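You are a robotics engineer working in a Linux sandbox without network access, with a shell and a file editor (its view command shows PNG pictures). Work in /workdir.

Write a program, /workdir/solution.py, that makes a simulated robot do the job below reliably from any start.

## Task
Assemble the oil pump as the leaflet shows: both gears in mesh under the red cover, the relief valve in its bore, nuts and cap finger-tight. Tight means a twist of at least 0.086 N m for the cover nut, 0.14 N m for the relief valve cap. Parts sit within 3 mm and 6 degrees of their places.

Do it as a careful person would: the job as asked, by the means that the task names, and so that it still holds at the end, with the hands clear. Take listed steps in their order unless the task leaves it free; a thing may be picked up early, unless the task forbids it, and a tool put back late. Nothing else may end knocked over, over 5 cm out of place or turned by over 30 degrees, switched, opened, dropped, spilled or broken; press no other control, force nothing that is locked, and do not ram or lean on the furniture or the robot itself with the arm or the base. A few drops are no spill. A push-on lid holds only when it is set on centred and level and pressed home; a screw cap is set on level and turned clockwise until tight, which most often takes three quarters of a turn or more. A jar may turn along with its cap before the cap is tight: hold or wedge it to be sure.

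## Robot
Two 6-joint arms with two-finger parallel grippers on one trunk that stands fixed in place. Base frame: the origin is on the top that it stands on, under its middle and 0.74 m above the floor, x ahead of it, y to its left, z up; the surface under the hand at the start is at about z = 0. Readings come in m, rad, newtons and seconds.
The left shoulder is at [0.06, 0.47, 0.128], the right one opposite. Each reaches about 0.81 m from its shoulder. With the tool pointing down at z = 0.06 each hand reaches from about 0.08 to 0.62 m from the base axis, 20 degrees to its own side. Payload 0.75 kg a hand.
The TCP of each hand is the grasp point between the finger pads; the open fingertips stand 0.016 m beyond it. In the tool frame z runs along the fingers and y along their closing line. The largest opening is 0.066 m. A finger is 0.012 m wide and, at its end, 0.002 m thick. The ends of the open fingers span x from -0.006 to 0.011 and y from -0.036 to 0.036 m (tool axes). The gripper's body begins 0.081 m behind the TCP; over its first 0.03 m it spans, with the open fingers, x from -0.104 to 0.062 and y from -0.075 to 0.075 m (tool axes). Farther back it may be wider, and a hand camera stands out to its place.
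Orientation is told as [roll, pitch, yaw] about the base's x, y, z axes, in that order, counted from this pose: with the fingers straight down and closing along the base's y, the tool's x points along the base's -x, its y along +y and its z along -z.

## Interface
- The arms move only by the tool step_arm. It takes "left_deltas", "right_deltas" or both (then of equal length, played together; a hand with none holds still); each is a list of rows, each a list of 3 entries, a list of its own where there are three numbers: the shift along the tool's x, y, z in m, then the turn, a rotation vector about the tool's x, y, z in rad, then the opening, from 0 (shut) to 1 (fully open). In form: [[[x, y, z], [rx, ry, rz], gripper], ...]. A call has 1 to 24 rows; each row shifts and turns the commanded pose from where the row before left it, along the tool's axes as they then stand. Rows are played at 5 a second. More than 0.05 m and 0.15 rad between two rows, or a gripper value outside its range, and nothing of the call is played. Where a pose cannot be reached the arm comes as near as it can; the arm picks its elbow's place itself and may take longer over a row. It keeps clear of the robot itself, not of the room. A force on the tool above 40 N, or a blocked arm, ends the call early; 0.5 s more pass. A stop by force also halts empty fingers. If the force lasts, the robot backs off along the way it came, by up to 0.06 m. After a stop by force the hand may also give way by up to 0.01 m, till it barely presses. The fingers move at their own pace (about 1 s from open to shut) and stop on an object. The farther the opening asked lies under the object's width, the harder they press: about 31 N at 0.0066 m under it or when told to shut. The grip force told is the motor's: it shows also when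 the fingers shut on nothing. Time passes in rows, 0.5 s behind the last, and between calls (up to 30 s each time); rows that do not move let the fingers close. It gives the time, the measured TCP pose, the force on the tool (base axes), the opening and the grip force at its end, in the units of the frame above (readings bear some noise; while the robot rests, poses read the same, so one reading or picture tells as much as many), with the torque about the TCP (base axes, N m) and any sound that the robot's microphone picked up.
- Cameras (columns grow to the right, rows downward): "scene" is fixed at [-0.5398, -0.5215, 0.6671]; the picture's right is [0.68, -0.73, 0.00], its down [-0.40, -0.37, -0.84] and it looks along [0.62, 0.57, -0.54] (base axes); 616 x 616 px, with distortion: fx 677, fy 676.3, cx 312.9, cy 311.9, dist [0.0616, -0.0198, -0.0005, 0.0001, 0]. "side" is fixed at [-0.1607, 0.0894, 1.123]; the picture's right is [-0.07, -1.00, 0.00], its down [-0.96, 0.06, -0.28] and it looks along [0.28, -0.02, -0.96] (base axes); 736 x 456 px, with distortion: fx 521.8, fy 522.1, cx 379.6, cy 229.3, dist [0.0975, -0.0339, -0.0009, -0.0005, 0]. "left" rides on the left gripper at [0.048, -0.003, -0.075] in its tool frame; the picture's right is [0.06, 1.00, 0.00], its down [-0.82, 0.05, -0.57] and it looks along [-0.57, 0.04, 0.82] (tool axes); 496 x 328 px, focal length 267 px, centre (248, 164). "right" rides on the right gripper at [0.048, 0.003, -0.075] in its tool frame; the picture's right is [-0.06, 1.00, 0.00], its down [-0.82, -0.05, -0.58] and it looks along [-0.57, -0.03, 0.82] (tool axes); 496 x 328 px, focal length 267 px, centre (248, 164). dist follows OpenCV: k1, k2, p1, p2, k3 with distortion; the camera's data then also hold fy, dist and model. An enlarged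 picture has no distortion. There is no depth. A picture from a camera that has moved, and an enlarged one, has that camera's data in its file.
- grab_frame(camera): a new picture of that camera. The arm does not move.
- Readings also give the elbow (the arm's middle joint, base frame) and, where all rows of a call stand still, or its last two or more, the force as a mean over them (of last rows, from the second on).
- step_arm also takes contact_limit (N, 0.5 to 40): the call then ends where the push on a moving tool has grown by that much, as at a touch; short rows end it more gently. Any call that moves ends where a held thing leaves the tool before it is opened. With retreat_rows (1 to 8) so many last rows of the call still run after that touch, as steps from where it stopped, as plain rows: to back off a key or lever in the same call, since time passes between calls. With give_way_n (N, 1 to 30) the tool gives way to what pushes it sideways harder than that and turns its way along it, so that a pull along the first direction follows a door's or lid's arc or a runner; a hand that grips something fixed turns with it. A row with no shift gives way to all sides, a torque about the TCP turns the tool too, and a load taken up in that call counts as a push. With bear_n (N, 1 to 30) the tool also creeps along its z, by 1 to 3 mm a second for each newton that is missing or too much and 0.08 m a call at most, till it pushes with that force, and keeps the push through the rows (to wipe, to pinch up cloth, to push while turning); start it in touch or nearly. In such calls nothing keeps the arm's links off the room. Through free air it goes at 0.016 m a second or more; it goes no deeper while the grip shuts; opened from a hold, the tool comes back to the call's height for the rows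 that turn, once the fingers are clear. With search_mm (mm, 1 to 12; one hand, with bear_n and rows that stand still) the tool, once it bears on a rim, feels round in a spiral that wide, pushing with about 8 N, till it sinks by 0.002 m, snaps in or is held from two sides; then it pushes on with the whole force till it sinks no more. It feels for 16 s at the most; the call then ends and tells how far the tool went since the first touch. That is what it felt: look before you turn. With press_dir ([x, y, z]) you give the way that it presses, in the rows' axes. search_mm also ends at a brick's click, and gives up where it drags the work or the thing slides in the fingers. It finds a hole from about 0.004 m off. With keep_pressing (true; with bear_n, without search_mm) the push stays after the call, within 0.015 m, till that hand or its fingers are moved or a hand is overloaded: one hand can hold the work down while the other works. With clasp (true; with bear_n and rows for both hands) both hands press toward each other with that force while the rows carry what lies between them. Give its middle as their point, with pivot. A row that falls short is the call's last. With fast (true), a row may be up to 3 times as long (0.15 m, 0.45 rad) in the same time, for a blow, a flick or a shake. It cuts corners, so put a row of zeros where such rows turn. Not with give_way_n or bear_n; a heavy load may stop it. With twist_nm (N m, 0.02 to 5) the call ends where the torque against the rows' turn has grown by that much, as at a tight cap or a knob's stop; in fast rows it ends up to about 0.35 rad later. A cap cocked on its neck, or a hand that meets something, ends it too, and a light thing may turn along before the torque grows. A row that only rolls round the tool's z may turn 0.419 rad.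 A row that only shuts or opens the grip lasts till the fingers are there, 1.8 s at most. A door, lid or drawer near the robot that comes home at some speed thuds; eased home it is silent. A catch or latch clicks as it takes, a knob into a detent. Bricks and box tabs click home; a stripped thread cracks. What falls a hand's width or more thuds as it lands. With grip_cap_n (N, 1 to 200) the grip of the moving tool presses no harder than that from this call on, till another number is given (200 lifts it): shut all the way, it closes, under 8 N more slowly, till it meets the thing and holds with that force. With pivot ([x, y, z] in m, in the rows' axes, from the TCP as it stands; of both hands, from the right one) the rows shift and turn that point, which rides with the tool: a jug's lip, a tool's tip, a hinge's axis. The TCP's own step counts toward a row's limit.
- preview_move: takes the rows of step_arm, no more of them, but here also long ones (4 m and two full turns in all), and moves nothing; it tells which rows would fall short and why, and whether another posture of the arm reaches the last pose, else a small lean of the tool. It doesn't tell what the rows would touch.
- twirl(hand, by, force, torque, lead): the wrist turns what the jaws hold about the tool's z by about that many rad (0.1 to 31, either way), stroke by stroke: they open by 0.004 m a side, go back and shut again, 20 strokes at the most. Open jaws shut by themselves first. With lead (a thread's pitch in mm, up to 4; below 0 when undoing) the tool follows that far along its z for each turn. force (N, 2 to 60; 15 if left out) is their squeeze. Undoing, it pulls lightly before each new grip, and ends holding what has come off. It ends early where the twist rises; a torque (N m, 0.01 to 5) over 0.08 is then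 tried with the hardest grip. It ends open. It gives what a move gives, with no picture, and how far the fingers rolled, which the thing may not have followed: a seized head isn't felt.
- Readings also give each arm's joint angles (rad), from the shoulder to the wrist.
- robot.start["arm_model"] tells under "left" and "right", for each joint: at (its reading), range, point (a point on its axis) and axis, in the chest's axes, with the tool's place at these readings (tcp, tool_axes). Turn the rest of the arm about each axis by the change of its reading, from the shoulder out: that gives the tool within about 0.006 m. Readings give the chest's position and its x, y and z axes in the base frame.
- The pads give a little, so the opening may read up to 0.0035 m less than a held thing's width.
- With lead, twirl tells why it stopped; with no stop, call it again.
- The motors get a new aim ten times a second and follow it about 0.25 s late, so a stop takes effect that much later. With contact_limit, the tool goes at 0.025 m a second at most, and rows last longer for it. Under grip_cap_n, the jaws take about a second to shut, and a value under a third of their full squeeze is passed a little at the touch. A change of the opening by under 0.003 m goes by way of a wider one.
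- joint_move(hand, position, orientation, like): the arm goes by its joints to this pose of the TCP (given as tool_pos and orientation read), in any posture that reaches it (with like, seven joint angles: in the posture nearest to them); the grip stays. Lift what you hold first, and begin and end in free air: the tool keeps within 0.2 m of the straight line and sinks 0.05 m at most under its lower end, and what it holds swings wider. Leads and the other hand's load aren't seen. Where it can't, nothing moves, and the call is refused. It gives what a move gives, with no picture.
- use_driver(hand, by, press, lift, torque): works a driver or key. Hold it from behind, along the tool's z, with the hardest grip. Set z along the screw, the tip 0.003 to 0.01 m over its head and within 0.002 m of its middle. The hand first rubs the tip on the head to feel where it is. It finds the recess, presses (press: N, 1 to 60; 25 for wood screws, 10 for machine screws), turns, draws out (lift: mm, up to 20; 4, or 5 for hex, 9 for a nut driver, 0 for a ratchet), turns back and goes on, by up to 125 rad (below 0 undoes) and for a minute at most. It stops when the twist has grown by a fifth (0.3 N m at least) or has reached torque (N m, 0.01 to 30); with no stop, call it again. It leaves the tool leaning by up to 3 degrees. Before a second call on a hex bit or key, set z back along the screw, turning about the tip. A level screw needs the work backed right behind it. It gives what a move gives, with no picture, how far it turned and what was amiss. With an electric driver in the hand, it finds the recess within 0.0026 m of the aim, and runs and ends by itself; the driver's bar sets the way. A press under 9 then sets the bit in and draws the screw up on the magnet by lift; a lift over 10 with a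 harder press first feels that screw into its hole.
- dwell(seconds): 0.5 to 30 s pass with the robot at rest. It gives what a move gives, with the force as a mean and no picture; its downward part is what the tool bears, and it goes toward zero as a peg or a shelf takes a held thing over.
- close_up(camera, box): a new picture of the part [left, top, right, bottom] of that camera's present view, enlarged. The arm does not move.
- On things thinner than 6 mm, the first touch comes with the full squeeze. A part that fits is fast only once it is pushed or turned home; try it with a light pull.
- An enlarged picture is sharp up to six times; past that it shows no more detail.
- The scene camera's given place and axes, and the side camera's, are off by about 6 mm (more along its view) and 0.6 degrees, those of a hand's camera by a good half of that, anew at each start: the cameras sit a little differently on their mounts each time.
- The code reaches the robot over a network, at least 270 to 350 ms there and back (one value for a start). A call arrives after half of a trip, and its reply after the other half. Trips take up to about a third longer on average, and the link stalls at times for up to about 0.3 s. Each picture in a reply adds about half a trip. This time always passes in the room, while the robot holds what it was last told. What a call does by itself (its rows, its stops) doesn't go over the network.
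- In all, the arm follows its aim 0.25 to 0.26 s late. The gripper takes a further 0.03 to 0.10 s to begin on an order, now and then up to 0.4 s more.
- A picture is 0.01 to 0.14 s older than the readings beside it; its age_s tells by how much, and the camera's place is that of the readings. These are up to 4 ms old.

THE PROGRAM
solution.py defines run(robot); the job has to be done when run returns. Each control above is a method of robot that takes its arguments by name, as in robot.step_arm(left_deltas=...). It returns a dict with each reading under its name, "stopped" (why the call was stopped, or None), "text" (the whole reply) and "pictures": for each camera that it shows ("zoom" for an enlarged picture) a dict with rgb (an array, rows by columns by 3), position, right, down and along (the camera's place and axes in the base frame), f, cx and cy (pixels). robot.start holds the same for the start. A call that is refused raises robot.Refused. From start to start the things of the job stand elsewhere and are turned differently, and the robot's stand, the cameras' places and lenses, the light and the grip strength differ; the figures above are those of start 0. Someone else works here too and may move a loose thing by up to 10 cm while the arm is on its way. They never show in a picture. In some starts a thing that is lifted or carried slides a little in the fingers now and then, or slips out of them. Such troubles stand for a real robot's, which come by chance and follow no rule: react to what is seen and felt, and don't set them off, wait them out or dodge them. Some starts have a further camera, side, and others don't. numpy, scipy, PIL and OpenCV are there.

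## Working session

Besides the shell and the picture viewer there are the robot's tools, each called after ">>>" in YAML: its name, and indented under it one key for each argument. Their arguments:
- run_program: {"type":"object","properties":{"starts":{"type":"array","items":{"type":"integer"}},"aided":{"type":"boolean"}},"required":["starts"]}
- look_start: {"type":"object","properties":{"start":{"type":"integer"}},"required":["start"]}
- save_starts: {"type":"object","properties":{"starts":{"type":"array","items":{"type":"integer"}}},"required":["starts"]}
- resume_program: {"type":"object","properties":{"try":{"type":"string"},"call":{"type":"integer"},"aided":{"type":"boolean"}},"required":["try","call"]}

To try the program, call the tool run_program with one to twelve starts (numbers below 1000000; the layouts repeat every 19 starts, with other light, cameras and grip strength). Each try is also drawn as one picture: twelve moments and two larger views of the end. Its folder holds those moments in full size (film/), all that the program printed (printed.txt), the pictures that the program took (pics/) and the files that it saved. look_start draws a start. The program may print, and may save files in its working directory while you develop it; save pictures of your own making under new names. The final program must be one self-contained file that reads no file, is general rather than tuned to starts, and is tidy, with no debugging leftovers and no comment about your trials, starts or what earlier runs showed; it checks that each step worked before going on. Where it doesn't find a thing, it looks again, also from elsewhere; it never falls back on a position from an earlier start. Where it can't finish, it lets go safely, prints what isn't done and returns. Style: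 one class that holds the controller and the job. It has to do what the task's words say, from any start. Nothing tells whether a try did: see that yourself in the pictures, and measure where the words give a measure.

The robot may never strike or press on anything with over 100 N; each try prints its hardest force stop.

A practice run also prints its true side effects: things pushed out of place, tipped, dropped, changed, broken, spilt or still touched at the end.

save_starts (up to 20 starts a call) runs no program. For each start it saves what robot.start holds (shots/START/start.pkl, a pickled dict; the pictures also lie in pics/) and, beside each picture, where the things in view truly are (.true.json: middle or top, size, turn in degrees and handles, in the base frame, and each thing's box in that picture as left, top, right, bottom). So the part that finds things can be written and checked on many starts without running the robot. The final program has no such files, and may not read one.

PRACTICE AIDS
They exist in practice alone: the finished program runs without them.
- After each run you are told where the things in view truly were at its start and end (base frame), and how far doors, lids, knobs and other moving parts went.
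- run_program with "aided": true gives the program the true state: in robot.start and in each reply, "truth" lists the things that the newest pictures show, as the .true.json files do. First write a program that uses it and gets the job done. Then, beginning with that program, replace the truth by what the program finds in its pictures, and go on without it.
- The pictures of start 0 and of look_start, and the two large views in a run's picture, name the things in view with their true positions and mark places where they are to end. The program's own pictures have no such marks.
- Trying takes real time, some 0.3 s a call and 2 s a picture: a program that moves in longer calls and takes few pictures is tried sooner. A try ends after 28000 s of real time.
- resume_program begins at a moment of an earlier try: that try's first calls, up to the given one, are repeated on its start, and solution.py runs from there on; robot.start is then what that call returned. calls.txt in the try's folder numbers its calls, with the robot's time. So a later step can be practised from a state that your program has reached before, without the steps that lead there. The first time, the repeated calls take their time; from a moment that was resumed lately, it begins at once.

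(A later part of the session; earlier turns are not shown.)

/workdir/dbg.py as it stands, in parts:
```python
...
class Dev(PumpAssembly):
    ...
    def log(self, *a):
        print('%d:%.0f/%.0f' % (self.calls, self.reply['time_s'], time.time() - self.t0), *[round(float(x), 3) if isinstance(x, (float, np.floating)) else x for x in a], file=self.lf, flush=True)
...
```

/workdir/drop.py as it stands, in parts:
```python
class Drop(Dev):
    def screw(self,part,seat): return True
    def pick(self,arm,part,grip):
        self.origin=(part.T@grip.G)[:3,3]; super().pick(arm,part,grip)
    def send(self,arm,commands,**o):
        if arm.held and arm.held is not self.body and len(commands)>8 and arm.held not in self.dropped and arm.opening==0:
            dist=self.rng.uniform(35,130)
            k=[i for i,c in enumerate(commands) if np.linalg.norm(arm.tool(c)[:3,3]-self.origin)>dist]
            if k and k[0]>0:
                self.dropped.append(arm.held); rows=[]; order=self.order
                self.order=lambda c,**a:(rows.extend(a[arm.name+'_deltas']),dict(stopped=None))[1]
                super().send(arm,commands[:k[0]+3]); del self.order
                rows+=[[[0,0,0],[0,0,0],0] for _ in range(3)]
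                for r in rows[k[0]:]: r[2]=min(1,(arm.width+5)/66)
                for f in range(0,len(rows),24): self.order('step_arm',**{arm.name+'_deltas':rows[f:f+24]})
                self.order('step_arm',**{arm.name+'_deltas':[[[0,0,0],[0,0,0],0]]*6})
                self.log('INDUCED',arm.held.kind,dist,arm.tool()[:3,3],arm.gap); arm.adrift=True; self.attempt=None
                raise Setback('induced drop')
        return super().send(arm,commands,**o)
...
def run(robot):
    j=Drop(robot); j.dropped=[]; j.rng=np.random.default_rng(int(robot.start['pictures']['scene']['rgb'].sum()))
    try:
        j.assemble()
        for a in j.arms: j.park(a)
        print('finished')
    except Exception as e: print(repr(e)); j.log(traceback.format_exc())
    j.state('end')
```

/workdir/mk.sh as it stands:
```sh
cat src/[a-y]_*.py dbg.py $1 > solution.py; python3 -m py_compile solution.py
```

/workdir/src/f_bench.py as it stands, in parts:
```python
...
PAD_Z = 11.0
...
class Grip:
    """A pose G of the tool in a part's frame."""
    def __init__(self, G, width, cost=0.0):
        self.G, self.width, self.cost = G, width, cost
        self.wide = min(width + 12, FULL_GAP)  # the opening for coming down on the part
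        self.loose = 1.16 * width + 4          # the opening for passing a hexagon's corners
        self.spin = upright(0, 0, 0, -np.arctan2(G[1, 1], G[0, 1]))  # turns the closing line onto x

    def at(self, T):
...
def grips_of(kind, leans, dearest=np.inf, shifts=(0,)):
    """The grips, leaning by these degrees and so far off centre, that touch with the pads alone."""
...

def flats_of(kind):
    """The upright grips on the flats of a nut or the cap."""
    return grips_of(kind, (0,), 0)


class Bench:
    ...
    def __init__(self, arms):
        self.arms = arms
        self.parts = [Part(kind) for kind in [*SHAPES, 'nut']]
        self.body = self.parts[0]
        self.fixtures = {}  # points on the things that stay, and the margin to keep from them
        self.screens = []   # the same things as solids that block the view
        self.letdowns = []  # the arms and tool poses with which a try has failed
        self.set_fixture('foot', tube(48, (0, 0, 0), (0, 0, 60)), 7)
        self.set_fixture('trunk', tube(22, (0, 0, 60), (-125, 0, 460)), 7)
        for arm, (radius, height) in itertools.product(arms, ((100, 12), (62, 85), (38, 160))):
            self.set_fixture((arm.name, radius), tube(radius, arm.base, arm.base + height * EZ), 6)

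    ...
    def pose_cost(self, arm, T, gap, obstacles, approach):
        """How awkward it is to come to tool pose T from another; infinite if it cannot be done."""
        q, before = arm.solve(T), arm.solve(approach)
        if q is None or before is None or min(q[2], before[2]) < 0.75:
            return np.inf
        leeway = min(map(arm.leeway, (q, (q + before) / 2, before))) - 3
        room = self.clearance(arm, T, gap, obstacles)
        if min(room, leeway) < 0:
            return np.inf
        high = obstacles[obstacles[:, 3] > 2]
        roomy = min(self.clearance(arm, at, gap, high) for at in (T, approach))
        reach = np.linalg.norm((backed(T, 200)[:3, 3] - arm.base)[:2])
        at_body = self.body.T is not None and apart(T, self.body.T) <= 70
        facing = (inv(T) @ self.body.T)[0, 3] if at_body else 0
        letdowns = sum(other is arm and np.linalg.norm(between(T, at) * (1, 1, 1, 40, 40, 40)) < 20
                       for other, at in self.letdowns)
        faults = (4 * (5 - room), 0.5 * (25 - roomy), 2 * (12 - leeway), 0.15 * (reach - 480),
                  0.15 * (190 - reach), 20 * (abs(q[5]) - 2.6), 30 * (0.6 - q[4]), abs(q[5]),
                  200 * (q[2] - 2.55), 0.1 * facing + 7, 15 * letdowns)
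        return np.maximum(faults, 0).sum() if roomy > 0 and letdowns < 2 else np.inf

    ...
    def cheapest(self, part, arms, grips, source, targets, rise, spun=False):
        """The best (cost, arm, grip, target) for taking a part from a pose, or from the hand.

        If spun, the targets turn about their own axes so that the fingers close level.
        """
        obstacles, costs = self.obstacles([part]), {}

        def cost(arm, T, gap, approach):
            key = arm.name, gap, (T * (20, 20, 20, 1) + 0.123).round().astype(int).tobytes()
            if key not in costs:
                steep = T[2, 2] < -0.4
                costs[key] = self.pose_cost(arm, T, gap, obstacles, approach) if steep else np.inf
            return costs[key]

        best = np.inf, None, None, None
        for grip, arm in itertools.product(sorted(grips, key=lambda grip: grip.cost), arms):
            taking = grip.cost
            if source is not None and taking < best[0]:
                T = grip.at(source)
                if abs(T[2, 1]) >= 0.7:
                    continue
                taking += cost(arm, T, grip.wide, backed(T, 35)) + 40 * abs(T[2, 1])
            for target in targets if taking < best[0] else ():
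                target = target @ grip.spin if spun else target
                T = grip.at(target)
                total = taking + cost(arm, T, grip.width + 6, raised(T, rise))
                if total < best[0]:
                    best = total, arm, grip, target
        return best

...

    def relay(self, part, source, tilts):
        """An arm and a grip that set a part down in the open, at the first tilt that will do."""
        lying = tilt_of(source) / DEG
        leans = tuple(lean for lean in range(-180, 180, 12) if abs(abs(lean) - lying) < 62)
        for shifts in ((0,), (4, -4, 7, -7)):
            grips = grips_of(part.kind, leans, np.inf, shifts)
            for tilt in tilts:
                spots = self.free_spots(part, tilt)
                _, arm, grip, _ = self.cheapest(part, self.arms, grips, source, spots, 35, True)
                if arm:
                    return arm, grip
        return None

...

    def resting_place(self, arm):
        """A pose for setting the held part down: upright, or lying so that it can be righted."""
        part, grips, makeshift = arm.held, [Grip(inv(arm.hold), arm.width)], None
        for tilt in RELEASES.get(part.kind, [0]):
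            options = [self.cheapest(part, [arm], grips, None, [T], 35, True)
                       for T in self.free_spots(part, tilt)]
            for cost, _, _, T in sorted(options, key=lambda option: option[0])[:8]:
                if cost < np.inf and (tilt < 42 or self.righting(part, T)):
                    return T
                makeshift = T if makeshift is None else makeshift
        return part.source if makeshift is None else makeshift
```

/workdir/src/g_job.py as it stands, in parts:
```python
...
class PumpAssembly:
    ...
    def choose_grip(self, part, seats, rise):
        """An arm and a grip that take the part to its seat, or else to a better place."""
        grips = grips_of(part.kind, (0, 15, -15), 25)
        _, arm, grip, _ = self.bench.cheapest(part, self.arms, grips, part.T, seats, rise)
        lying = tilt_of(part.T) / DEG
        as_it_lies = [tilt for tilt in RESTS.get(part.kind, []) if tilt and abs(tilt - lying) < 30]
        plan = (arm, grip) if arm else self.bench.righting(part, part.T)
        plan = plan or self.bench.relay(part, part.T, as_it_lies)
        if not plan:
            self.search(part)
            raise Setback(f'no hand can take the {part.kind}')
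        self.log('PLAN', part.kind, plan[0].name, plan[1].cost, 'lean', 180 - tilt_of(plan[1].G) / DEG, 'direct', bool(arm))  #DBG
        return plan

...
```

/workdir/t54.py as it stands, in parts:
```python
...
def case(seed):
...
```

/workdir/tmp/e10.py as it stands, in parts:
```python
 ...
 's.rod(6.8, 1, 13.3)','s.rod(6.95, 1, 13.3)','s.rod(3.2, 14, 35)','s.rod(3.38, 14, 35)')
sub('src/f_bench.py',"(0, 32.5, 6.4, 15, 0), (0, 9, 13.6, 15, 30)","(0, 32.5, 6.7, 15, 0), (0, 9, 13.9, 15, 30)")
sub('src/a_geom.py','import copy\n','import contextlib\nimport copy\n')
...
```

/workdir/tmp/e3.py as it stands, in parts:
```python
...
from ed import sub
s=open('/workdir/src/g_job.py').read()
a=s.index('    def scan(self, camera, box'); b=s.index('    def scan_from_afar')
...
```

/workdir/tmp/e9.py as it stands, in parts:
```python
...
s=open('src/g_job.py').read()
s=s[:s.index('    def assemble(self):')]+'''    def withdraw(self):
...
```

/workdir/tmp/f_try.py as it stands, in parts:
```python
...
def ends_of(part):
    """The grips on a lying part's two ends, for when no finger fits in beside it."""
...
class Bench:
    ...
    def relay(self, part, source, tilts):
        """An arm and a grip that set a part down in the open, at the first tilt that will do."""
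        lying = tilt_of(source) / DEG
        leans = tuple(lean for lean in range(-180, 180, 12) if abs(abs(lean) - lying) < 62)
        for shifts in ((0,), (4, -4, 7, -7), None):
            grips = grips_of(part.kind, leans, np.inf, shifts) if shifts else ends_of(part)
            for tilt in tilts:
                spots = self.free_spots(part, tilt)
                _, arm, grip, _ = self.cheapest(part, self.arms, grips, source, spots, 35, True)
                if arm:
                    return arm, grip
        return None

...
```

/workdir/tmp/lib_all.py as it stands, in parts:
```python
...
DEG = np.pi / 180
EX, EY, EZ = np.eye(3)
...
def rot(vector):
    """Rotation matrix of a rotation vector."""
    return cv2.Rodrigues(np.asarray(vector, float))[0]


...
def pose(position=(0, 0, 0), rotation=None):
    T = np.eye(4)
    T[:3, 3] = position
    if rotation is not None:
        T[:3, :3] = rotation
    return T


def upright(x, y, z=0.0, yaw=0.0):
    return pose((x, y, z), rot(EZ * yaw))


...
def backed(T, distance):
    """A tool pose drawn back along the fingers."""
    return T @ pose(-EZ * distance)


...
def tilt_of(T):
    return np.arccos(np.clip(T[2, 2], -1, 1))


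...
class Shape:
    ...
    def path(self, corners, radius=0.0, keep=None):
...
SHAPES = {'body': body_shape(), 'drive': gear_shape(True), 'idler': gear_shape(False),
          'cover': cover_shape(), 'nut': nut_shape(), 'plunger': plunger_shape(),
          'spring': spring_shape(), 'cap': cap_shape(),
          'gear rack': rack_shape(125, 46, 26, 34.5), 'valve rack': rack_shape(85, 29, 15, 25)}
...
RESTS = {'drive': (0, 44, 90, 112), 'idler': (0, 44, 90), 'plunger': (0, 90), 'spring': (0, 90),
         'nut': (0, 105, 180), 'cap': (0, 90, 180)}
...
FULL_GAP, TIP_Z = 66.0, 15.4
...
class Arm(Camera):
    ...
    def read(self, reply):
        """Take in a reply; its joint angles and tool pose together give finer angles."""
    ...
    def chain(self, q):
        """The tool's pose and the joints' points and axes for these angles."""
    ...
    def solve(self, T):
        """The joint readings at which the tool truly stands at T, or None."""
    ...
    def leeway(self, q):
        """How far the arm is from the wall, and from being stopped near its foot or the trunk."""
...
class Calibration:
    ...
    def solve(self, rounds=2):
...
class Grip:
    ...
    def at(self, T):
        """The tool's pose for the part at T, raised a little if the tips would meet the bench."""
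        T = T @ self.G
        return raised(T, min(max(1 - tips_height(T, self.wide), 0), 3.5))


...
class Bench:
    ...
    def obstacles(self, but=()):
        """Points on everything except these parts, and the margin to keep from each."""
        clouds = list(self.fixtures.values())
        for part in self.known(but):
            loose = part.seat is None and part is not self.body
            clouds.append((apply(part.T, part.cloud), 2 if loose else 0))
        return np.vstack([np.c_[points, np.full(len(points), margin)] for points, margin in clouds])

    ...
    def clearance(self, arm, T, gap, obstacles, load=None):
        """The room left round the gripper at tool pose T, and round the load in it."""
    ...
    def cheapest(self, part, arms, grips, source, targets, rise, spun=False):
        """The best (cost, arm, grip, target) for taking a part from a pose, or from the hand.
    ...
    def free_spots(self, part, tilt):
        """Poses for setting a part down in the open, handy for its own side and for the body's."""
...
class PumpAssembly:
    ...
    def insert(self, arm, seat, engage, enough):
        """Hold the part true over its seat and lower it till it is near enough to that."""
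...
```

```bash
cd /workdir && rm -rf tmp/src_038 && cp -r src tmp/src_038 && python3 - <<'E'
p='src/f_bench.py'; s=open(p).read()
def sub(a,b):
    global s
    assert s.count(a)==1,a; s=s.replace(a,b)
sub("""        self.spin = upright(0, 0, 0, -np.arctan2(G[1, 1], G[0, 1]))  # turns the closing line onto x
""","""        x, y = G[:2, int(abs(G[2, 1]) < 0.7)]            # the closing line, or the one across it
        self.spin = upright(0, 0, 0, -np.arctan2(y, x))  # turns that line onto x
""")
sub('''def flats_of(kind):''','''def ends_of(kind):
    """The grips on the two ends of a lying part, for when no finger fits in beside it."""
    length = SHAPES[kind].height
    middle = pose(EZ * length / 2, rot(EX * np.pi / 2))
    options = itertools.product(np.arange(0, 360, 6) * DEG, (0, np.pi))
    return [Grip(middle @ pose(rotation=rot(EY * turn) @ rot(EZ * flip)) @ pose((-3, 0, -PAD_Z)),
                 length) for turn, flip in options if 90 in RESTS.get(kind, ()) and length < FULL_GAP]


def flats_of(kind):''')
sub("""        for shifts in ((0,), (4, -4, 7, -7)):
            grips = grips_of(part.kind, leans, np.inf, shifts)
""","""        for shifts in ((0,), (4, -4, 7, -7), None):
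            grips = grips_of(part.kind, leans, np.inf, shifts) if shifts else ends_of(part.kind)
""")
open(p,'w').write(s)
E
python3 -c "
from dev import *
print({k:SHAPES[k].height for k in SHAPES})"
(OMP_NUM_THREADS=1 python3 t54.py "[72,80,210,49]" & OMP_NUM_THREADS=1 python3 t54.py "[107,111,143,213,239]"; wait)
```

```text
{'body': 77.0, 'drive': 70, 'idler': 50, 'cover': 26, 'nut': 11, 'plunger': 36, 'spring': 28, 'cap': 34, 'gear rack': 26, 'valve rack': 15}
107: 2 cap [323. -83.] gap 2:  FAIL 10s
111: 9 idler [49. 55.] gap 3: L/END>44 L/36>0 R/0 in 6s
72: 18 spring [ 18. -85.] gap 33: R/END>90 L/60>0 L/0 in 22s
143: 17 cap [  78. -344.] gap 6:  FAIL 6s
213: 3 idler [154. 382.] gap 7:  FAIL 3s
239: 15 cap [ 134. -372.] gap 6:  FAIL 5s
80: 17 cap [ 246. -215.] gap 6:  FAIL 10s
210: 5 spring [109. -85.] gap 2:  FAIL 6s
49: 0 plunger [56. 32.] gap 4:  FAIL 5s
```

```bash
cd /workdir && cat > t55.py <<'E'
import sys; sys.path.insert(0,'/workdir')
from t54 import *
for seed in eval(sys.argv[1]):
    j,part,seat,engage,o=case(seed); B=j.bench; ob=B.obstacles([part]); out=o
    leans = tuple(lean for lean in range(-180, 180, 12) if abs(abs(lean) - 90) < 62)
    for name,gs in (('side',grips_of(part.kind,leans)+grips_of(part.kind,leans,np.inf,(4,-4,7,-7))),('end',ends_of(part.kind))):
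        best=(-99,)
        for g in gs:
            T=g.at(part.T)
            if T[2,2]>-.4 or abs(T[2,1])>=.7: continue
            for a in j.arms:
                q,b=a.solve(T),a.solve(backed(T,35))
                if q is None or b is None or min(q[2],b[2])<.75: continue
                lee=min(a.leeway(q),a.leeway(b))-3; room=B.clearance(a,T,g.wide,ob)
                best=max(best,(round(min(lee,room),1),round(lee,1),round(room,1),round(B.clearance(a,T,g.width+6,ob),1),a.name,round(q[2],2)))
        out+=' %s %s'%(name,[x if isinstance(x,str) else float(x) for x in best[1:]])
    print(out,'body',j.body.T[:2,3].round(),flush=True)
E
(OMP_NUM_THREADS=1 python3 t55.py "[80,210,49]" & OMP_NUM_THREADS=1 python3 t55.py "[107,143,213,239]"; wait)
```

```text
80: 17 cap [ 246. -215.] gap 6:  side [38.3, -0.6, -0.6, 'right', 2.63] end [56.7, -6.9, -5.2, 'right', 2.57] body [ 126. -150.]
107: 2 cap [323. -83.] gap 2:  side [186.9, -0.0, 0.6, 'right', 2.01] end [169.5, -12.2, -11.2, 'right', 2.04] body [214.  -6.]
143: 17 cap [  78. -344.] gap 6:  side [-8.8, 5.0, 7.9, 'right', 2.35] end [-30.3, -1.2, -1.2, 'right', 2.57] body [ 126. -150.]
210: 5 spring [109. -85.] gap 2:  side [-0.4, -0.1, 0.8, 'right', 1.71] end [36.8, -1.5, -3.4, 'right', 1.88] body [172.  50.]
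213: 3 idler [154. 382.] gap 7:  side [-10.7, 25.4, 25.4, 'left', 2.37] end [-8.9, 4.3, 4.3, 'left', 2.57] body [ 100. -188.]
239: 15 cap [ 134. -372.] gap 6:  side [-8.0, 14.6, 16.2, 'right', 2.46] end [-30.4, -5.6, -5.1, 'right', 2.6] body [130. 143.]
49: 0 plunger [56. 32.] gap 4:  side [-0.9, 5.9, 6.1, 'left', 2.01] end [-29.3, -12.4, -14.6, 'right', 1.48] body [160. -43.]
```

```bash
cd /workdir && cp tmp/src_038/*.py src/ && python3 - <<'E'
p='src/f_bench.py'; s=open(p).read()
def sub(a,b):
    global s
    assert s.count(a)==1,a; s=s.replace(a,b)
sub("""        self.spin = upright(0, 0, 0, -np.arctan2(G[1, 1], G[0, 1]))  # turns the closing line onto x
""","""        x, y = G[:2, int(abs(G[2, 1]) < 0.7)]  # the tool's y, or in a grip on the ends its x
        self.spin = upright(0, 0, 0, -np.arctan2(y, x))  # turns that line onto the part's x
""")
sub('''def flats_of(kind):''','''def ends_of(kind):
    """The grips on the two ends of a part that can lie level."""
    length = SHAPES[kind].height
    if 90 not in RESTS.get(kind, ()) or length > FULL_GAP:
        return []
    middle, pads = pose(EZ * length / 2, rot(EX * np.pi / 2)), pose((-3, 0, -PAD_Z))
    return [Grip(middle @ pose(rotation=rot(EY * turn * DEG) @ rot(EZ * flip)) @ pads, length)
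            for turn in range(0, 360, 6) for flip in (0, np.pi)]


def flats_of(kind):''')
sub("""        self.letdowns = []  # the arms and tool poses with which a try has failed
""","""        self.letdowns = []  # the arms and tool poses with which a try has failed
        self.daring = 0     # by how much a pose may cut into the margins
""")
sub("if min(room, leeway) < 0:","if min(room, leeway) < -self.daring:")
sub("if roomy > 0 and letdowns","if roomy > -self.daring and letdowns")
sub("steep = T[2, 2] < -0.4\n","steep = T[2, 2] < -0.4 and abs(T[2, 1]) < 0.7\n")
sub("""                if abs(T[2, 1]) >= 0.7:
                    continue
""","")
sub("def relay(self, part, source, tilts):","def relay(self, part, source, tilts, further_grips=()):")
sub("""        for shifts in ((0,), (4, -4, 7, -7)):
            grips = grips_of(part.kind, leans, np.inf, shifts)
""","""        usual = (grips_of(part.kind, leans, np.inf, shifts) for shifts in ((0,), (4, -4, 7, -7)))
        for grips in itertools.chain(usual, [further_grips]):
""")
sub('''    def resting_place(self, arm):''','''    def freeing(self, part):
        """An arm and a grip that lift a part out of a tight spot as it lies."""
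        lying = tilt_of(part.T) / DEG
        tilts = [tilt for tilt in RESTS.get(part.kind, [0]) if abs(tilt - lying) < 30]
        plan = self.relay(part, part.T, tilts, ends_of(part.kind))
        self.daring = 2
        plan = plan or self.relay(part, part.T, tilts, ends_of(part.kind))
        self.daring = 0
        return plan

    def resting_place(self, arm):''')
open(p,'w').write(s)
p='src/g_job.py'; s=open(p).read()
sub("""        lying = tilt_of(part.T) / DEG
        as_it_lies = [tilt for tilt in RESTS.get(part.kind, []) if tilt and abs(tilt - lying) < 30]
""","")
sub("self.bench.relay(part, part.T, as_it_lies)","self.bench.freeing(part)")
open(p,'w').write(s)
E
N=2; for i in 0 1; do OMP_NUM_THREADS=1 timeout 560 python3 t54.py "range($i,240,$N)" > tmp/r54_$i.txt 2>&1 & done; wait; cat tmp/r54_*.txt | wc -l; cat tmp/r54_*.txt | grep -v " in "; grep -h END tmp/r54_*.txt; grep -h "^80:\|^107:\|^210:\|^49:" tmp/r54_*.txt
```

```text
240
143: 17 cap [  78. -344.] gap 6:  FAIL 8s
213: 3 idler [154. 382.] gap 7:  FAIL 3s
239: 15 cap [ 134. -372.] gap 6:  FAIL 7s
72: 18 spring [ 18. -85.] gap 33: R/END>90 L/60>0 L/0 in 21s
111: 9 idler [49. 55.] gap 3: L/END>90 L/48>0 R/0 in 4s
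80: 17 cap [ 246. -215.] gap 6: R/84>90 R/60>0 R/0 in 15s
210: 5 spring [109. -85.] gap 2: R/84>90 R/60>0 R/0 in 14s
49: 0 plunger [56. 32.] gap 4: L/72>90 L/60>0 R/0 in 8s
107: 2 cap [323. -83.] gap 2: R/84>90 R/60>0 R/0 in 15s
```

```bash
cd /workdir && python3 - <<'E'
s=open('drop.py').read()
s=s.replace("    def screw(self,part,seat): return True\n","""    def screw(self,part,seat): return True
    def choose_grip(self,part,seats,rise):
        if abs(tilt_of(part.T)/DEG-90)<12 and self.ended.count(part)<1:
            self.ended.append(part); B=self.bench
            _,arm,grip,_=B.cheapest(part,self.arms,ends_of(part.kind),part.T,B.free_spots(part,90),35,True)
            self.log('FORCED END',part.kind,arm and arm.name)
            if arm: return arm,grip
        return super().choose_grip(part,seats,rise)
""")
s=s.replace("arm.held is not self.body and","arm.held.kind in ('idler','plunger','spring','cap') and")
s=s.replace("j.dropped=[];","j.dropped=[]; j.ended=[]; j.steps=[s for s in j.steps if s[0].kind not in ('nut','cover')];")
open('drop2.py','w').write(s)
E
sh mk.sh drop2.py
```

```text
(no output)
```

>>> run_program:
  starts: [156,157,158,163,164,165,166,170]
  aided: true

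```text
start 156: the program ran to its end; ended at 799 s after 457 calls; force stops 1, the hardest at 40 N; side effects: none; picture: runs/039_start156/film.png
truly, at the start (base frame, m): oil pump body middle [0.152, -0.289, 0.039], turned -172.0 degrees; drive gear middle [0.159, 0.113, 0.035], turned 33.0 degrees; idler gear middle [0.297, 0.398, 0.025], turned -116.0 degrees; pump cover middle [0.053, 0.256, 0.013], turned 173.0 degrees; relief plunger middle [0.112, 0.061, 0.018], turned -175.0 degrees; relief spring middle [0.302, -0.248, 0.014], turned -60.0 degrees; cover nut middle [0.006, -0.136, 0.006], turned 123.0 degrees; cover nut middle [0.214, -0.011, 0.006], turned 26.0 degrees; relief valve cap middle [0.13, -0.073, 0.017], turned 128.0 degrees; leaflet middle [0.435, 0.082, 0.133], turned -108.0 degrees; duct tape middle [0.5, -0.35, 0.024], turned -78.0 degrees
truly, at the end (base frame, m): oil pump body middle [0.152, -0.289, 0.039], turned -172.0 degrees; drive gear middle [0.167, -0.275, 0.047], turned -37.0 degrees; idler gear middle [0.133, -0.28, 0.037], turned -144.0 degrees; pump cover middle [0.053, 0.256, 0.013], turned 173.0 degrees; relief plunger middle [0.158, -0.327, 0.052], turned -64.0 degrees; relief spring middle [0.158, -0.326, 0.062], turned -167.0 degrees; cover nut middle [0.006, -0.136, 0.006], turned 123.0 degrees; cover nut middle [0.214, -0.011, 0.006], turned 26.0 degrees; relief valve cap middle [0.158, -0.327, 0.071], turned 173.0 degrees; duct tape middle [0.5, -0.35, 0.024], turned -78.0 degrees; leaflet middle [0.435, 0.082, 0.133], turned -108.0 degrees
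finished

start 157: the program ran to its end; ended at 771 s after 484 calls; force stops 0; side effects: none; picture: runs/039_start157/film.png
truly, at the start (base frame, m): oil pump body middle [0.181, 0.042, 0.039], turned -132.0 degrees; drive gear middle [0.188, 0.178, 0.035], turned -6.0 degrees; idler gear middle [0.003, 0.226, 0.025], turned 106.0 degrees; pump cover middle [0.101, 0.254, 0.013], turned 74.0 degrees; relief plunger middle [0.118, -0.206, 0.018], turned 131.0 degrees; relief spring middle [0.033, -0.115, 0.014], turned 91.0 degrees; cover nut middle [0.225, -0.075, 0.006], turned 115.0 degrees; cover nut middle [0.068, -0.33, 0.006], turned 70.0 degrees; relief valve cap middle [0.126, -0.101, 0.017], turned 77.0 degrees; leaflet middle [0.436, 0.095, 0.133], turned -89.0 degrees; duct tape middle [0.5, -0.35, 0.024], turned -78.0 degrees
truly, at the end (base frame, m): oil pump body middle [0.182, 0.042, 0.039], turned -131.0 degrees; drive gear middle [0.184, 0.062, 0.047], turned -27.0 degrees; idler gear middle [0.161, 0.036, 0.037], turned -110.0 degrees; pump cover middle [0.101, 0.254, 0.013], turned 74.0 degrees; relief plunger middle [0.211, 0.016, 0.052], turned -29.0 degrees; relief spring middle [0.211, 0.016, 0.062], turned -54.0 degrees; cover nut middle [0.225, -0.075, 0.006], turned 115.0 degrees; cover nut middle [0.068, -0.33, 0.006], turned 70.0 degrees; relief valve cap middle [0.21, 0.017, 0.071], turned -116.0 degrees; duct tape middle [0.5, -0.35, 0.024], turned -78.0 degrees; leaflet middle [0.436, 0.095, 0.133], turned -89.0 degrees
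finished

start 158: the program ran to its end; ended at 1098 s after 590 calls; force stops 0; side effects: none; picture: runs/039_start158/film.png
truly, at the start (base frame, m): oil pump body middle [0.133, -0.113, 0.039], turned 90.0 degrees; drive gear middle [0.087, 0.053, 0.035], turned -175.0 degrees; idler gear middle [0.219, 0.064, 0.025], turned -129.0 degrees; pump cover middle [0.097, 0.268, 0.013], turned -115.0 degrees; relief plunger middle [0.212, -0.437, 0.018], turned 139.0 degrees; relief spring middle [0.105, -0.251, 0.014], turned 21.0 degrees; cover nut middle [0.021, -0.313, 0.006], turned 177.0 degrees; cover nut middle [0.109, -0.21, 0.006], turned 121.0 degrees; relief valve cap middle [0.231, -0.026, 0.017], turned -76.0 degrees; duct tape middle [0.5, -0.45, 0.024], turned -78.0 degrees
truly, at the end (base frame, m): oil pump body middle [0.133, -0.112, 0.039], turned 90.0 degrees; drive gear middle [0.144, -0.13, 0.047], turned -116.0 degrees; idler gear middle [0.144, -0.091, 0.055], turned -58.0 degrees; pump cover middle [0.097, 0.268, 0.013], turned -115.0 degrees; relief plunger middle [0.094, -0.112, 0.052], turned -37.0 degrees; relief spring middle [0.094, -0.112, 0.062], turned -102.0 degrees; cover nut middle [0.021, -0.313, 0.006], turned 177.0 degrees; cover nut middle [0.109, -0.21, 0.006], turned 121.0 degrees; relief valve cap middle [0.094, -0.112, 0.071], turned -105.0 degrees; duct tape middle [0.5, -0.45, 0.024], turned -78.0 degrees
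finished

start 163: the program ran to its end; ended at 633 s after 346 calls; force stops 0; side effects: none; picture: runs/039_start163/film.png
truly, at the start (base frame, m): oil pump body middle [0.203, -0.097, 0.039], turned -161.0 degrees; drive gear middle [0.279, 0.298, 0.035], turned 143.0 degrees; idler gear middle [0.203, 0.023, 0.025], turned 164.0 degrees; pump cover middle [0.04, 0.247, 0.013], turned 92.0 degrees; relief plunger middle [0.107, 0.082, 0.018], turned -33.0 degrees; relief spring middle [0.174, -0.326, 0.014], turned 67.0 degrees; cover nut middle [0.172, -0.228, 0.006], turned 131.0 degrees; cover nut middle [0.096, -0.2, 0.006], turned 173.0 degrees; relief valve cap middle [0.016, -0.151, 0.017], turned 121.0 degrees; leaflet middle [0.444, -0.047, 0.133], turned -104.0 degrees; duct tape middle [0.5, -0.45, 0.024], turned -78.0 degrees
truly, at the end (base frame, m): oil pump body middle [0.203, -0.098, 0.039], turned -161.0 degrees; drive gear middle [0.216, -0.081, 0.047], turned -41.0 degrees; idler gear middle [0.182, -0.092, 0.037], turned 133.0 degrees; pump cover middle [0.04, 0.247, 0.013], turned 92.0 degrees; relief plunger middle [0.215, -0.134, 0.052], turned 84.0 degrees; relief spring middle [0.215, -0.134, 0.062], turned -61.0 degrees; cover nut middle [0.172, -0.228, 0.006], turned 131.0 degrees; cover nut middle [0.096, -0.2, 0.006], turned 173.0 degrees; relief valve cap middle [0.215, -0.134, 0.071], turned 154.0 degrees; duct tape middle [0.5, -0.45, 0.024], turned -78.0 degrees; leaflet middle [0.444, -0.047, 0.133], turned -104.0 degrees
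finished

start 164: the program ran to its end; ended at 537 s after 323 calls; force stops 0; side effects: none; picture: runs/039_start164/film.png
truly, at the start (base frame, m): oil pump body middle [0.193, 0.005, 0.039], turned 12.0 degrees; drive gear middle [0.279, 0.379, 0.035], turned -128.0 degrees; idler gear middle [0.101, 0.198, 0.025], turned -76.0 degrees; pump cover middle [0.101, 0.289, 0.013], turned 7.0 degrees; relief plunger middle [0.258, 0.131, 0.018], turned -104.0 degrees; relief spring middle [0.041, -0.094, 0.014], turned 72.0 degrees; cover nut middle [-0.003, -0.216, 0.006], turned -84.0 degrees; cover nut middle [0.099, -0.126, 0.006], turned 53.0 degrees; relief valve cap middle [0.275, -0.154, 0.017], turned -123.0 degrees; leaflet middle [0.455, 0.107, 0.133], turned -91.0 degrees; duct tape middle [0.5, -0.35, 0.024], turned -78.0 degrees
truly, at the end (base frame, m): oil pump body middle [0.193, 0.005, 0.039], turned 12.0 degrees; drive gear middle [0.178, -0.01, 0.047], turned -108.0 degrees; idler gear middle [0.213, -0.002, 0.037], turned -30.0 degrees; pump cover middle [0.101, 0.289, 0.013], turned 7.0 degrees; relief plunger middle [0.185, 0.043, 0.052], turned -123.0 degrees; relief spring middle [0.185, 0.043, 0.062], turned 49.0 degrees; cover nut middle [-0.003, -0.216, 0.006], turned -84.0 degrees; cover nut middle [0.099, -0.126, 0.006], turned 53.0 degrees; relief valve cap middle [0.185, 0.043, 0.071], turned 117.0 degrees; duct tape middle [0.5, -0.35, 0.024], turned -78.0 degrees; leaflet middle [0.455, 0.107, 0.133], turned -91.0 degrees
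finished

start 165: the program ran to its end; ended at 691 s after 407 calls; force stops 0; side effects: none; picture: runs/039_start165/film.png
truly, at the start (base frame, m): oil pump body middle [0.224, -0.1, 0.039], turned 79.0 degrees; drive gear middle [0.074, -0.065, 0.035], turned 68.0 degrees; idler gear middle [0.267, 0.253, 0.025], turned -91.0 degrees; pump cover middle [0.032, 0.268, 0.013], turned -39.0 degrees; relief plunger middle [0.105, -0.329, 0.018], turned 62.0 degrees; relief spring middle [0.214, -0.339, 0.014], turned -39.0 degrees; cover nut middle [0.265, -0.236, 0.006], turned 64.0 degrees; cover nut middle [0.004, -0.285, 0.006], turned 52.0 degrees; relief valve cap middle [0.111, -0.194, 0.017], turned -174.0 degrees; leaflet middle [0.431, -0.05, 0.133], turned -94.0 degrees; duct tape middle [0.5, -0.45, 0.024], turned -78.0 degrees
truly, at the end (base frame, m): oil pump body middle [0.223, -0.1, 0.039], turned 79.0 degrees; drive gear middle [0.232, -0.119, 0.047], turned 169.0 degrees; idler gear middle [0.238, -0.084, 0.037], turned -136.0 degrees; pump cover middle [0.032, 0.268, 0.013], turned -39.0 degrees; relief plunger middle [0.185, -0.093, 0.052], turned -29.0 degrees; relief spring middle [0.186, -0.093, 0.062], turned 65.0 degrees; cover nut middle [0.265, -0.236, 0.006], turned 64.0 degrees; cover nut middle [0.004, -0.285, 0.006], turned 52.0 degrees; relief valve cap middle [0.185, -0.093, 0.071], turned 33.0 degrees; duct tape middle [0.5, -0.45, 0.024], turned -78.0 degrees; leaflet middle [0.431, -0.05, 0.133], turned -94.0 degrees
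finished

start 166: the program ran to its end; ended at 619 s after 356 calls; force stops 0; side effects: none; picture: runs/039_start166/film.png
truly, at the start (base frame, m): oil pump body middle [0.144, -0.109, 0.039], turned -71.0 degrees; drive gear middle [0.149, 0.015, 0.035], turned 153.0 degrees; idler gear middle [0.252, 0.035, 0.025], turned 119.0 degrees; pump cover middle [0.014, 0.268, 0.013], turned -47.0 degrees; relief plunger middle [0.249, -0.228, 0.018], turned 92.0 degrees; relief spring middle [0.046, -0.32, 0.014], turned 60.0 degrees; cover nut middle [0.17, -0.35, 0.006], turned -70.0 degrees; cover nut middle [0.02, -0.124, 0.006], turned -176.0 degrees; relief valve cap middle [0.153, -0.276, 0.017], turned 54.0 degrees; duct tape middle [0.5, -0.45, 0.024], turned -78.0 degrees; leaflet middle [0.403, -0.001, 0.133], turned -90.0 degrees
truly, at the end (base frame, m): oil pump body middle [0.144, -0.109, 0.039], turned -71.0 degrees; drive gear middle [0.128, -0.096, 0.047], turned 34.0 degrees; idler gear middle [0.139, -0.129, 0.037], turned 23.0 degrees; pump cover middle [0.014, 0.268, 0.013], turned -47.0 degrees; relief plunger middle [0.181, -0.096, 0.052], turned 139.0 degrees; relief spring middle [0.181, -0.096, 0.062], turned -67.0 degrees; cover nut middle [0.17, -0.35, 0.006], turned -70.0 degrees; cover nut middle [0.02, -0.124, 0.006], turned -176.0 degrees; relief valve cap middle [0.181, -0.096, 0.071], turned -176.0 degrees; duct tape middle [0.5, -0.45, 0.024], turned -78.0 degrees
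finished

start 170: the program ran to its end; ended at 802 s after 435 calls; force stops 0; side effects: none; picture: runs/039_start170/film.png
truly, at the start (base frame, m): oil pump body middle [0.236, 0.107, 0.039], turned 83.0 degrees; drive gear middle [0.107, -0.017, 0.035], turned 92.0 degrees; idler gear middle [0.221, 0.411, 0.025], turned -96.0 degrees; pump cover middle [0.049, 0.327, 0.013], turned 33.0 degrees; relief plunger middle [0.135, -0.1, 0.018], turned 71.0 degrees; relief spring middle [-0.001, -0.163, 0.014], turned 48.0 degrees; cover nut middle [0.241, -0.292, 0.006], turned 48.0 degrees; cover nut middle [0.089, -0.251, 0.006], turned 167.0 degrees; relief valve cap middle [0.116, -0.341, 0.017], turned 83.0 degrees; leaflet middle [0.416, 0.158, 0.133], turned -90.0 degrees; duct tape middle [0.5, -0.35, 0.024], turned -78.0 degrees
truly, at the end (base frame, m): oil pump body middle [0.235, 0.107, 0.039], turned 83.0 degrees; drive gear middle [0.245, 0.088, 0.047], turned -157.0 degrees; idler gear middle [0.249, 0.123, 0.037], turned -20.0 degrees; pump cover middle [0.049, 0.327, 0.013], turned 33.0 degrees; relief plunger middle [0.197, 0.111, 0.052], turned 119.0 degrees; relief spring middle [0.198, 0.111, 0.062], turned -155.0 degrees; cover nut middle [0.241, -0.292, 0.006], turned 48.0 degrees; cover nut middle [0.089, -0.251, 0.006], turned 167.0 degrees; relief valve cap middle [0.197, 0.112, 0.071], turned -82.0 degrees; duct tape middle [0.5, -0.35, 0.024], turned -78.0 degrees; leaflet middle [0.416, 0.158, 0.133], turned -90.0 degrees
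finished
```

```bash
cd /workdir && cp tmp/good_036.py solution.py; for d in runs/039*; do echo == $d; grep "SETBACK\|lost_\|FORCED\|INDUCED\|FAILED\|PUT DOWN\|DONE" $d/log.txt | cut -c1-110; done
```

```text
== runs/039_start156
82:152/196 STATE DONE drive cpu 28.712
96:180/223 SETBACK the left arm was stopped: stopped in row 2 (left hand): the force on the tool passed its li
114:205/251 PUT DOWN idler 0 [140.  -0.   0.]
116:210/256 INDUCED idler 39.803 [316.36 341.99  90.23] 0.0
116:210/256 SETBACK induced drop
121:216/265 FORCED END idler left
133:234/284 PUT DOWN idler 44 [224.66  68.86   3.67]
144:254/310 #49 lost_idler share 0.486 601 T [266.98  56.51   7.2 ] yaw 65.8 tilt 34.6 lm None
156:275/332 PUT DOWN idler 0 [180.  40.   0.]
198:351/415 STATE DONE idler cpu 45.458
213:378/431 INDUCED plunger 106.369 [165.79 -27.45 129.  ] 0.0
213:378/431 SETBACK induced drop
218:383/437 FORCED END plunger left
232:413/467 PUT DOWN plunger 90 [178.62  60.01   6.85]
257:461/505 PUT DOWN plunger 0 [79.99 40.    0.  ]
300:540/587 STATE DONE plunger cpu 61.645
311:559/602 INDUCED spring 99.131 [ 219.73 -282.89  127.2 ] 0.0
311:559/602 SETBACK induced drop
316:564/608 FORCED END spring right
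327:583/632 PUT DOWN spring 90 [  66.   -140.      5.06]
347:621/686 PUT DOWN spring 0 [  80. -140.    0.]
391:695/768 STATE DONE spring cpu 76.105
395:703/776 #122 lost_cap share 0.061 359 T [142.31 -74.58   8.17] yaw -1.0 tilt 6.7 lm 6
404:703/794 SETBACK the cap was not where it had been
418:738/817 INDUCED cap 89.715 [  89.68 -159.79  107.09] 0.0
418:738/817 SETBACK induced drop
456:793/878 STATE DONE cap cpu 85.774
== runs/039_start157
80:140/186 STATE DONE drive cpu 30.824
93:163/207 INDUCED idler 35.687 [ 14.22 180.76  97.82] 0.0
93:163/207 SETBACK induced drop
126:206/259 STATE DONE idler cpu 36.729
139:235/283 INDUCED plunger 44.688 [ 134.69 -146.12   88.19] 0.0
139:235/283 SETBACK induced drop
147:240/295 #57 lost_cap share 0.0 496 T [125.36 -90.35  -2.99] yaw 15.8 tilt 0.9 lm 9
160:240/320 FORCED END plunger right
172:270/332 PUT DOWN plunger 90 [163.87 -30.7    6.85]
198:309/363 PUT DOWN plunger 90 [163.88 -30.68   6.8 ]
221:339/389 PUT DOWN plunger 90 [163.88 -30.68   6.8 ]
245:371/418 PUT DOWN plunger 90 [163.88 -30.68   6.8 ]
273:410/451 PUT DOWN plunger 0 [199.99 -40.     0.  ]
325:490/529 STATE DONE plunger cpu 61.085
337:516/552 INDUCED spring 129.653 [106.46 -29.92 120.46] 0.0
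337:516/552 SETBACK induced drop
345:521/564 FORCED END spring None
355:542/585 PUT DOWN spring 90 [207.   -27.88   5.06]
376:576/624 PUT DOWN spring 90 [173.   -27.88   5.06]
397:617/671 PUT DOWN spring 0 [200. -20.   0.]
442:698/756 STATE DONE spring cpu 84.255
482:763/826 STATE DONE cap cpu 87.2
== runs/039_start158
92:168/230 STATE DONE drive cpu 46.909
103:189/249 INDUCED idler 85.373 [211.77  47.9  129.08] 0.0
103:189/249 SETBACK induced drop
138:265/328 SETBACK the idler is not on its seat
140:269/332 #54 lost_idler share 0.366 383 T [ 130.34 -133.84   10.96] yaw 6.1 tilt 7.8 lm None
352:709/870 FAILED idler the idler cannot be found
353:709/873 STATE DONE idler cpu 210.885
365:736/893 INDUCED plunger 105.624 [ 243.16 -323.13  112.68] 0.0
365:736/893 SETBACK induced drop
371:742/903 FORCED END plunger right
376:753/910 #91 lost_plunger share 0.547 278 T [ 239.09 -382.21    3.57] yaw 4.9 tilt 90.4 lm None
378:753/913 SETBACK the plunger was not where it had been
394:781/938 PUT DOWN plunger 0 [ 239.99 -120.      0.  ]
441:860/1009 STATE DONE plunger cpu 226.543
452:879/1023 INDUCED spring 61.213 [ 104.61 -170.5   102.83] 0.0
452:879/1023 SETBACK induced drop
461:885/1040 FORCED END spring right
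471:909/1058 PUT DOWN spring 90 [  94.   -180.      5.06]
491:946/1096 PUT DOWN spring 0 [  80. -180.    0.]
534:1012/1159 STATE DONE spring cpu 246.065
545:1031/1173 INDUCED cap 76.795 [187.15 -44.49 118.43] 0.0
545:1031/1173 SETBACK induced drop
588:1089/1233 STATE DONE cap cpu 253.943
== runs/039_start163
80:168/222 STATE DONE drive cpu 45.006
114:226/280 STATE DONE idler cpu 47.589
125:247/301 INDUCED plunger 99.107 [172.34  18.59 118.5 ] 0.0
125:247/301 SETBACK induced drop
131:253/309 FORCED END plunger left
145:284/337 PUT DOWN plunger 90 [196.12  29.32   6.85]
170:339/390 PUT DOWN plunger 90 [83.87 69.3   6.85]
195:395/435 PUT DOWN plunger 0 [180.    -0.01   0.  ]
241:474/516 STATE DONE plunger cpu 72.941
255:498/531 INDUCED spring 88.77 [ 214.34 -220.77  107.02] 0.0
255:498/531 SETBACK induced drop
291:546/585 STATE DONE spring cpu 76.045
304:570/604 INDUCED cap 92.385 [ 102.73 -127.44  123.51] 0.0
304:570/604 SETBACK induced drop
344:624/671 STATE DONE cap cpu 81.693
== runs/039_start164
81:146/186 STATE DONE drive cpu 23.861
93:167/205 INDUCED idler 62.152 [136.3  111.88 112.76] 0.0
93:167/205 SETBACK induced drop
108:172/247 FORCED END idler left
120:208/268 PUT DOWN idler 90 [114.5   80.    19.77]
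140:241/307 PUT DOWN idler 0 [100.  80.   0.]
178:302/381 STATE DONE idler cpu 48.541
206:340/419 STATE DONE plunger cpu 51.584
223:375/445 INDUCED spring 105.386 [106.1  -12.75 122.87] 0.0
223:375/445 SETBACK induced drop
262:438/504 STATE DONE spring cpu 57.365
277:467/527 INDUCED cap 77.843 [ 272.23 -128.55   97.42] 0.0
277:467/527 SETBACK induced drop
321:527/593 STATE DONE cap cpu 62.045
== runs/039_start165
80:157/204 STATE DONE drive cpu 35.811
95:187/230 INDUCED idler 102.121 [295.28 130.11 123.2 ] 0.0
95:187/230 SETBACK induced drop
134:242/307 STATE DONE idler cpu 45.057
148:272/330 INDUCED plunger 126.664 [ 157.91 -174.13  109.87] 0.0
148:272/330 SETBACK induced drop
153:278/338 FORCED END plunger right
165:295/357 PUT DOWN plunger 90 [ 123.87 -130.7     6.85]
188:339/404 PUT DOWN plunger 0 [ 120.   -119.99    0.  ]
237:420/479 STATE DONE plunger cpu 62.201
249:441/496 INDUCED spring 93.529 [ 231.28 -254.65  120.76] 0.0
249:441/496 SETBACK induced drop
257:446/509 FORCED END spring right
269:466/532 PUT DOWN spring 90 [  94.   -120.      5.06]
295:514/591 PUT DOWN spring 0 [  80. -120.    0.]
337:584/669 STATE DONE spring cpu 80.734
350:605/686 INDUCED cap 127.875 [179.8  -96.1  135.97] 0.0
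362:619/702 SETBACK the cap is not on its seat
364:624/706 #117 lost_cap share 0.527 395 T [180.34 -89.46  33.57] yaw -29.8 tilt 2.6 lm None
366:624/708 SETBACK the cap was not where it had been
405:681/772 STATE DONE cap cpu 87.529
== runs/039_start166
83:155/196 STATE DONE drive cpu 27.02
100:187/222 INDUCED idler 75.413 [233.94  19.99 124.5 ] 0.0
100:187/222 SETBACK induced drop
134:234/287 STATE DONE idler cpu 32.097
147:257/310 INDUCED plunger 77.865 [ 219.35 -144.61  103.55] 0.0
147:257/310 SETBACK induced drop
152:262/316 FORCED END plunger right
165:287/339 PUT DOWN plunger 90 [  61.38 -220.01    6.85]
187:329/388 PUT DOWN plunger 0 [  80.   -199.99    0.  ]
231:405/459 STATE DONE plunger cpu 43.401
242:428/479 INDUCED spring 102.907 [  88.69 -207.69  101.32] 0.0
242:428/479 SETBACK induced drop
247:433/484 FORCED END spring right
253:443/491 #86 lost_spring share 0.555 299 T [  71.76 -130.92   -9.28] yaw -1.0 tilt 82.0 lm None
267:455/511 SETBACK the spring was not where it had been
278:485/539 PUT DOWN spring 0 [  80. -200.    0.]
320:558/627 STATE DONE spring cpu 60.551
354:610/683 STATE DONE cap cpu 62.825
== runs/039_start170
80:173/223 STATE DONE drive cpu 45.039
93:198/247 INDUCED idler 92.76 [264.43 329.92 142.55] 0.0
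93:198/247 SETBACK induced drop
105:204/283 FORCED END idler left
117:241/304 PUT DOWN idler 90 [105.5  140.    19.77]
141:285/341 PUT DOWN idler 0 [100. 140.   0.]
184:356/411 STATE DONE idler cpu 65.379
198:382/430 INDUCED plunger 73.982 [180.53 -23.07  94.88] 0.0
198:382/430 SETBACK induced drop
237:437/497 STATE DONE plunger cpu 71.958
252:472/524 INDUCED spring 95.321 [  -2.9  -163.38  152.36] 0.0
252:472/524 SETBACK induced drop
257:478/531 FORCED END spring right
269:498/555 PUT DOWN spring 90 [112.12 -53.     5.06]
289:541/610 PUT DOWN spring 0 [ 80. -40.   0.]
330:614/688 STATE DONE spring cpu 89.385
346:649/719 INDUCED cap 127.398 [ 174.7  -162.26   80.85] 0.0
346:649/719 SETBACK induced drop
351:655/726 FORCED END cap right
361:673/743 PUT DOWN cap 90 [163.    0.   13.5]
382:710/776 PUT DOWN cap 15 [182.2   -3.81   3.49]
393:729/799 #119 lost_cap share 0.569 339 T [186.35  -9.45  -4.55] yaw -178.8 tilt 18.6 lm None
433:793/868 STATE DONE cap cpu 101.695
```

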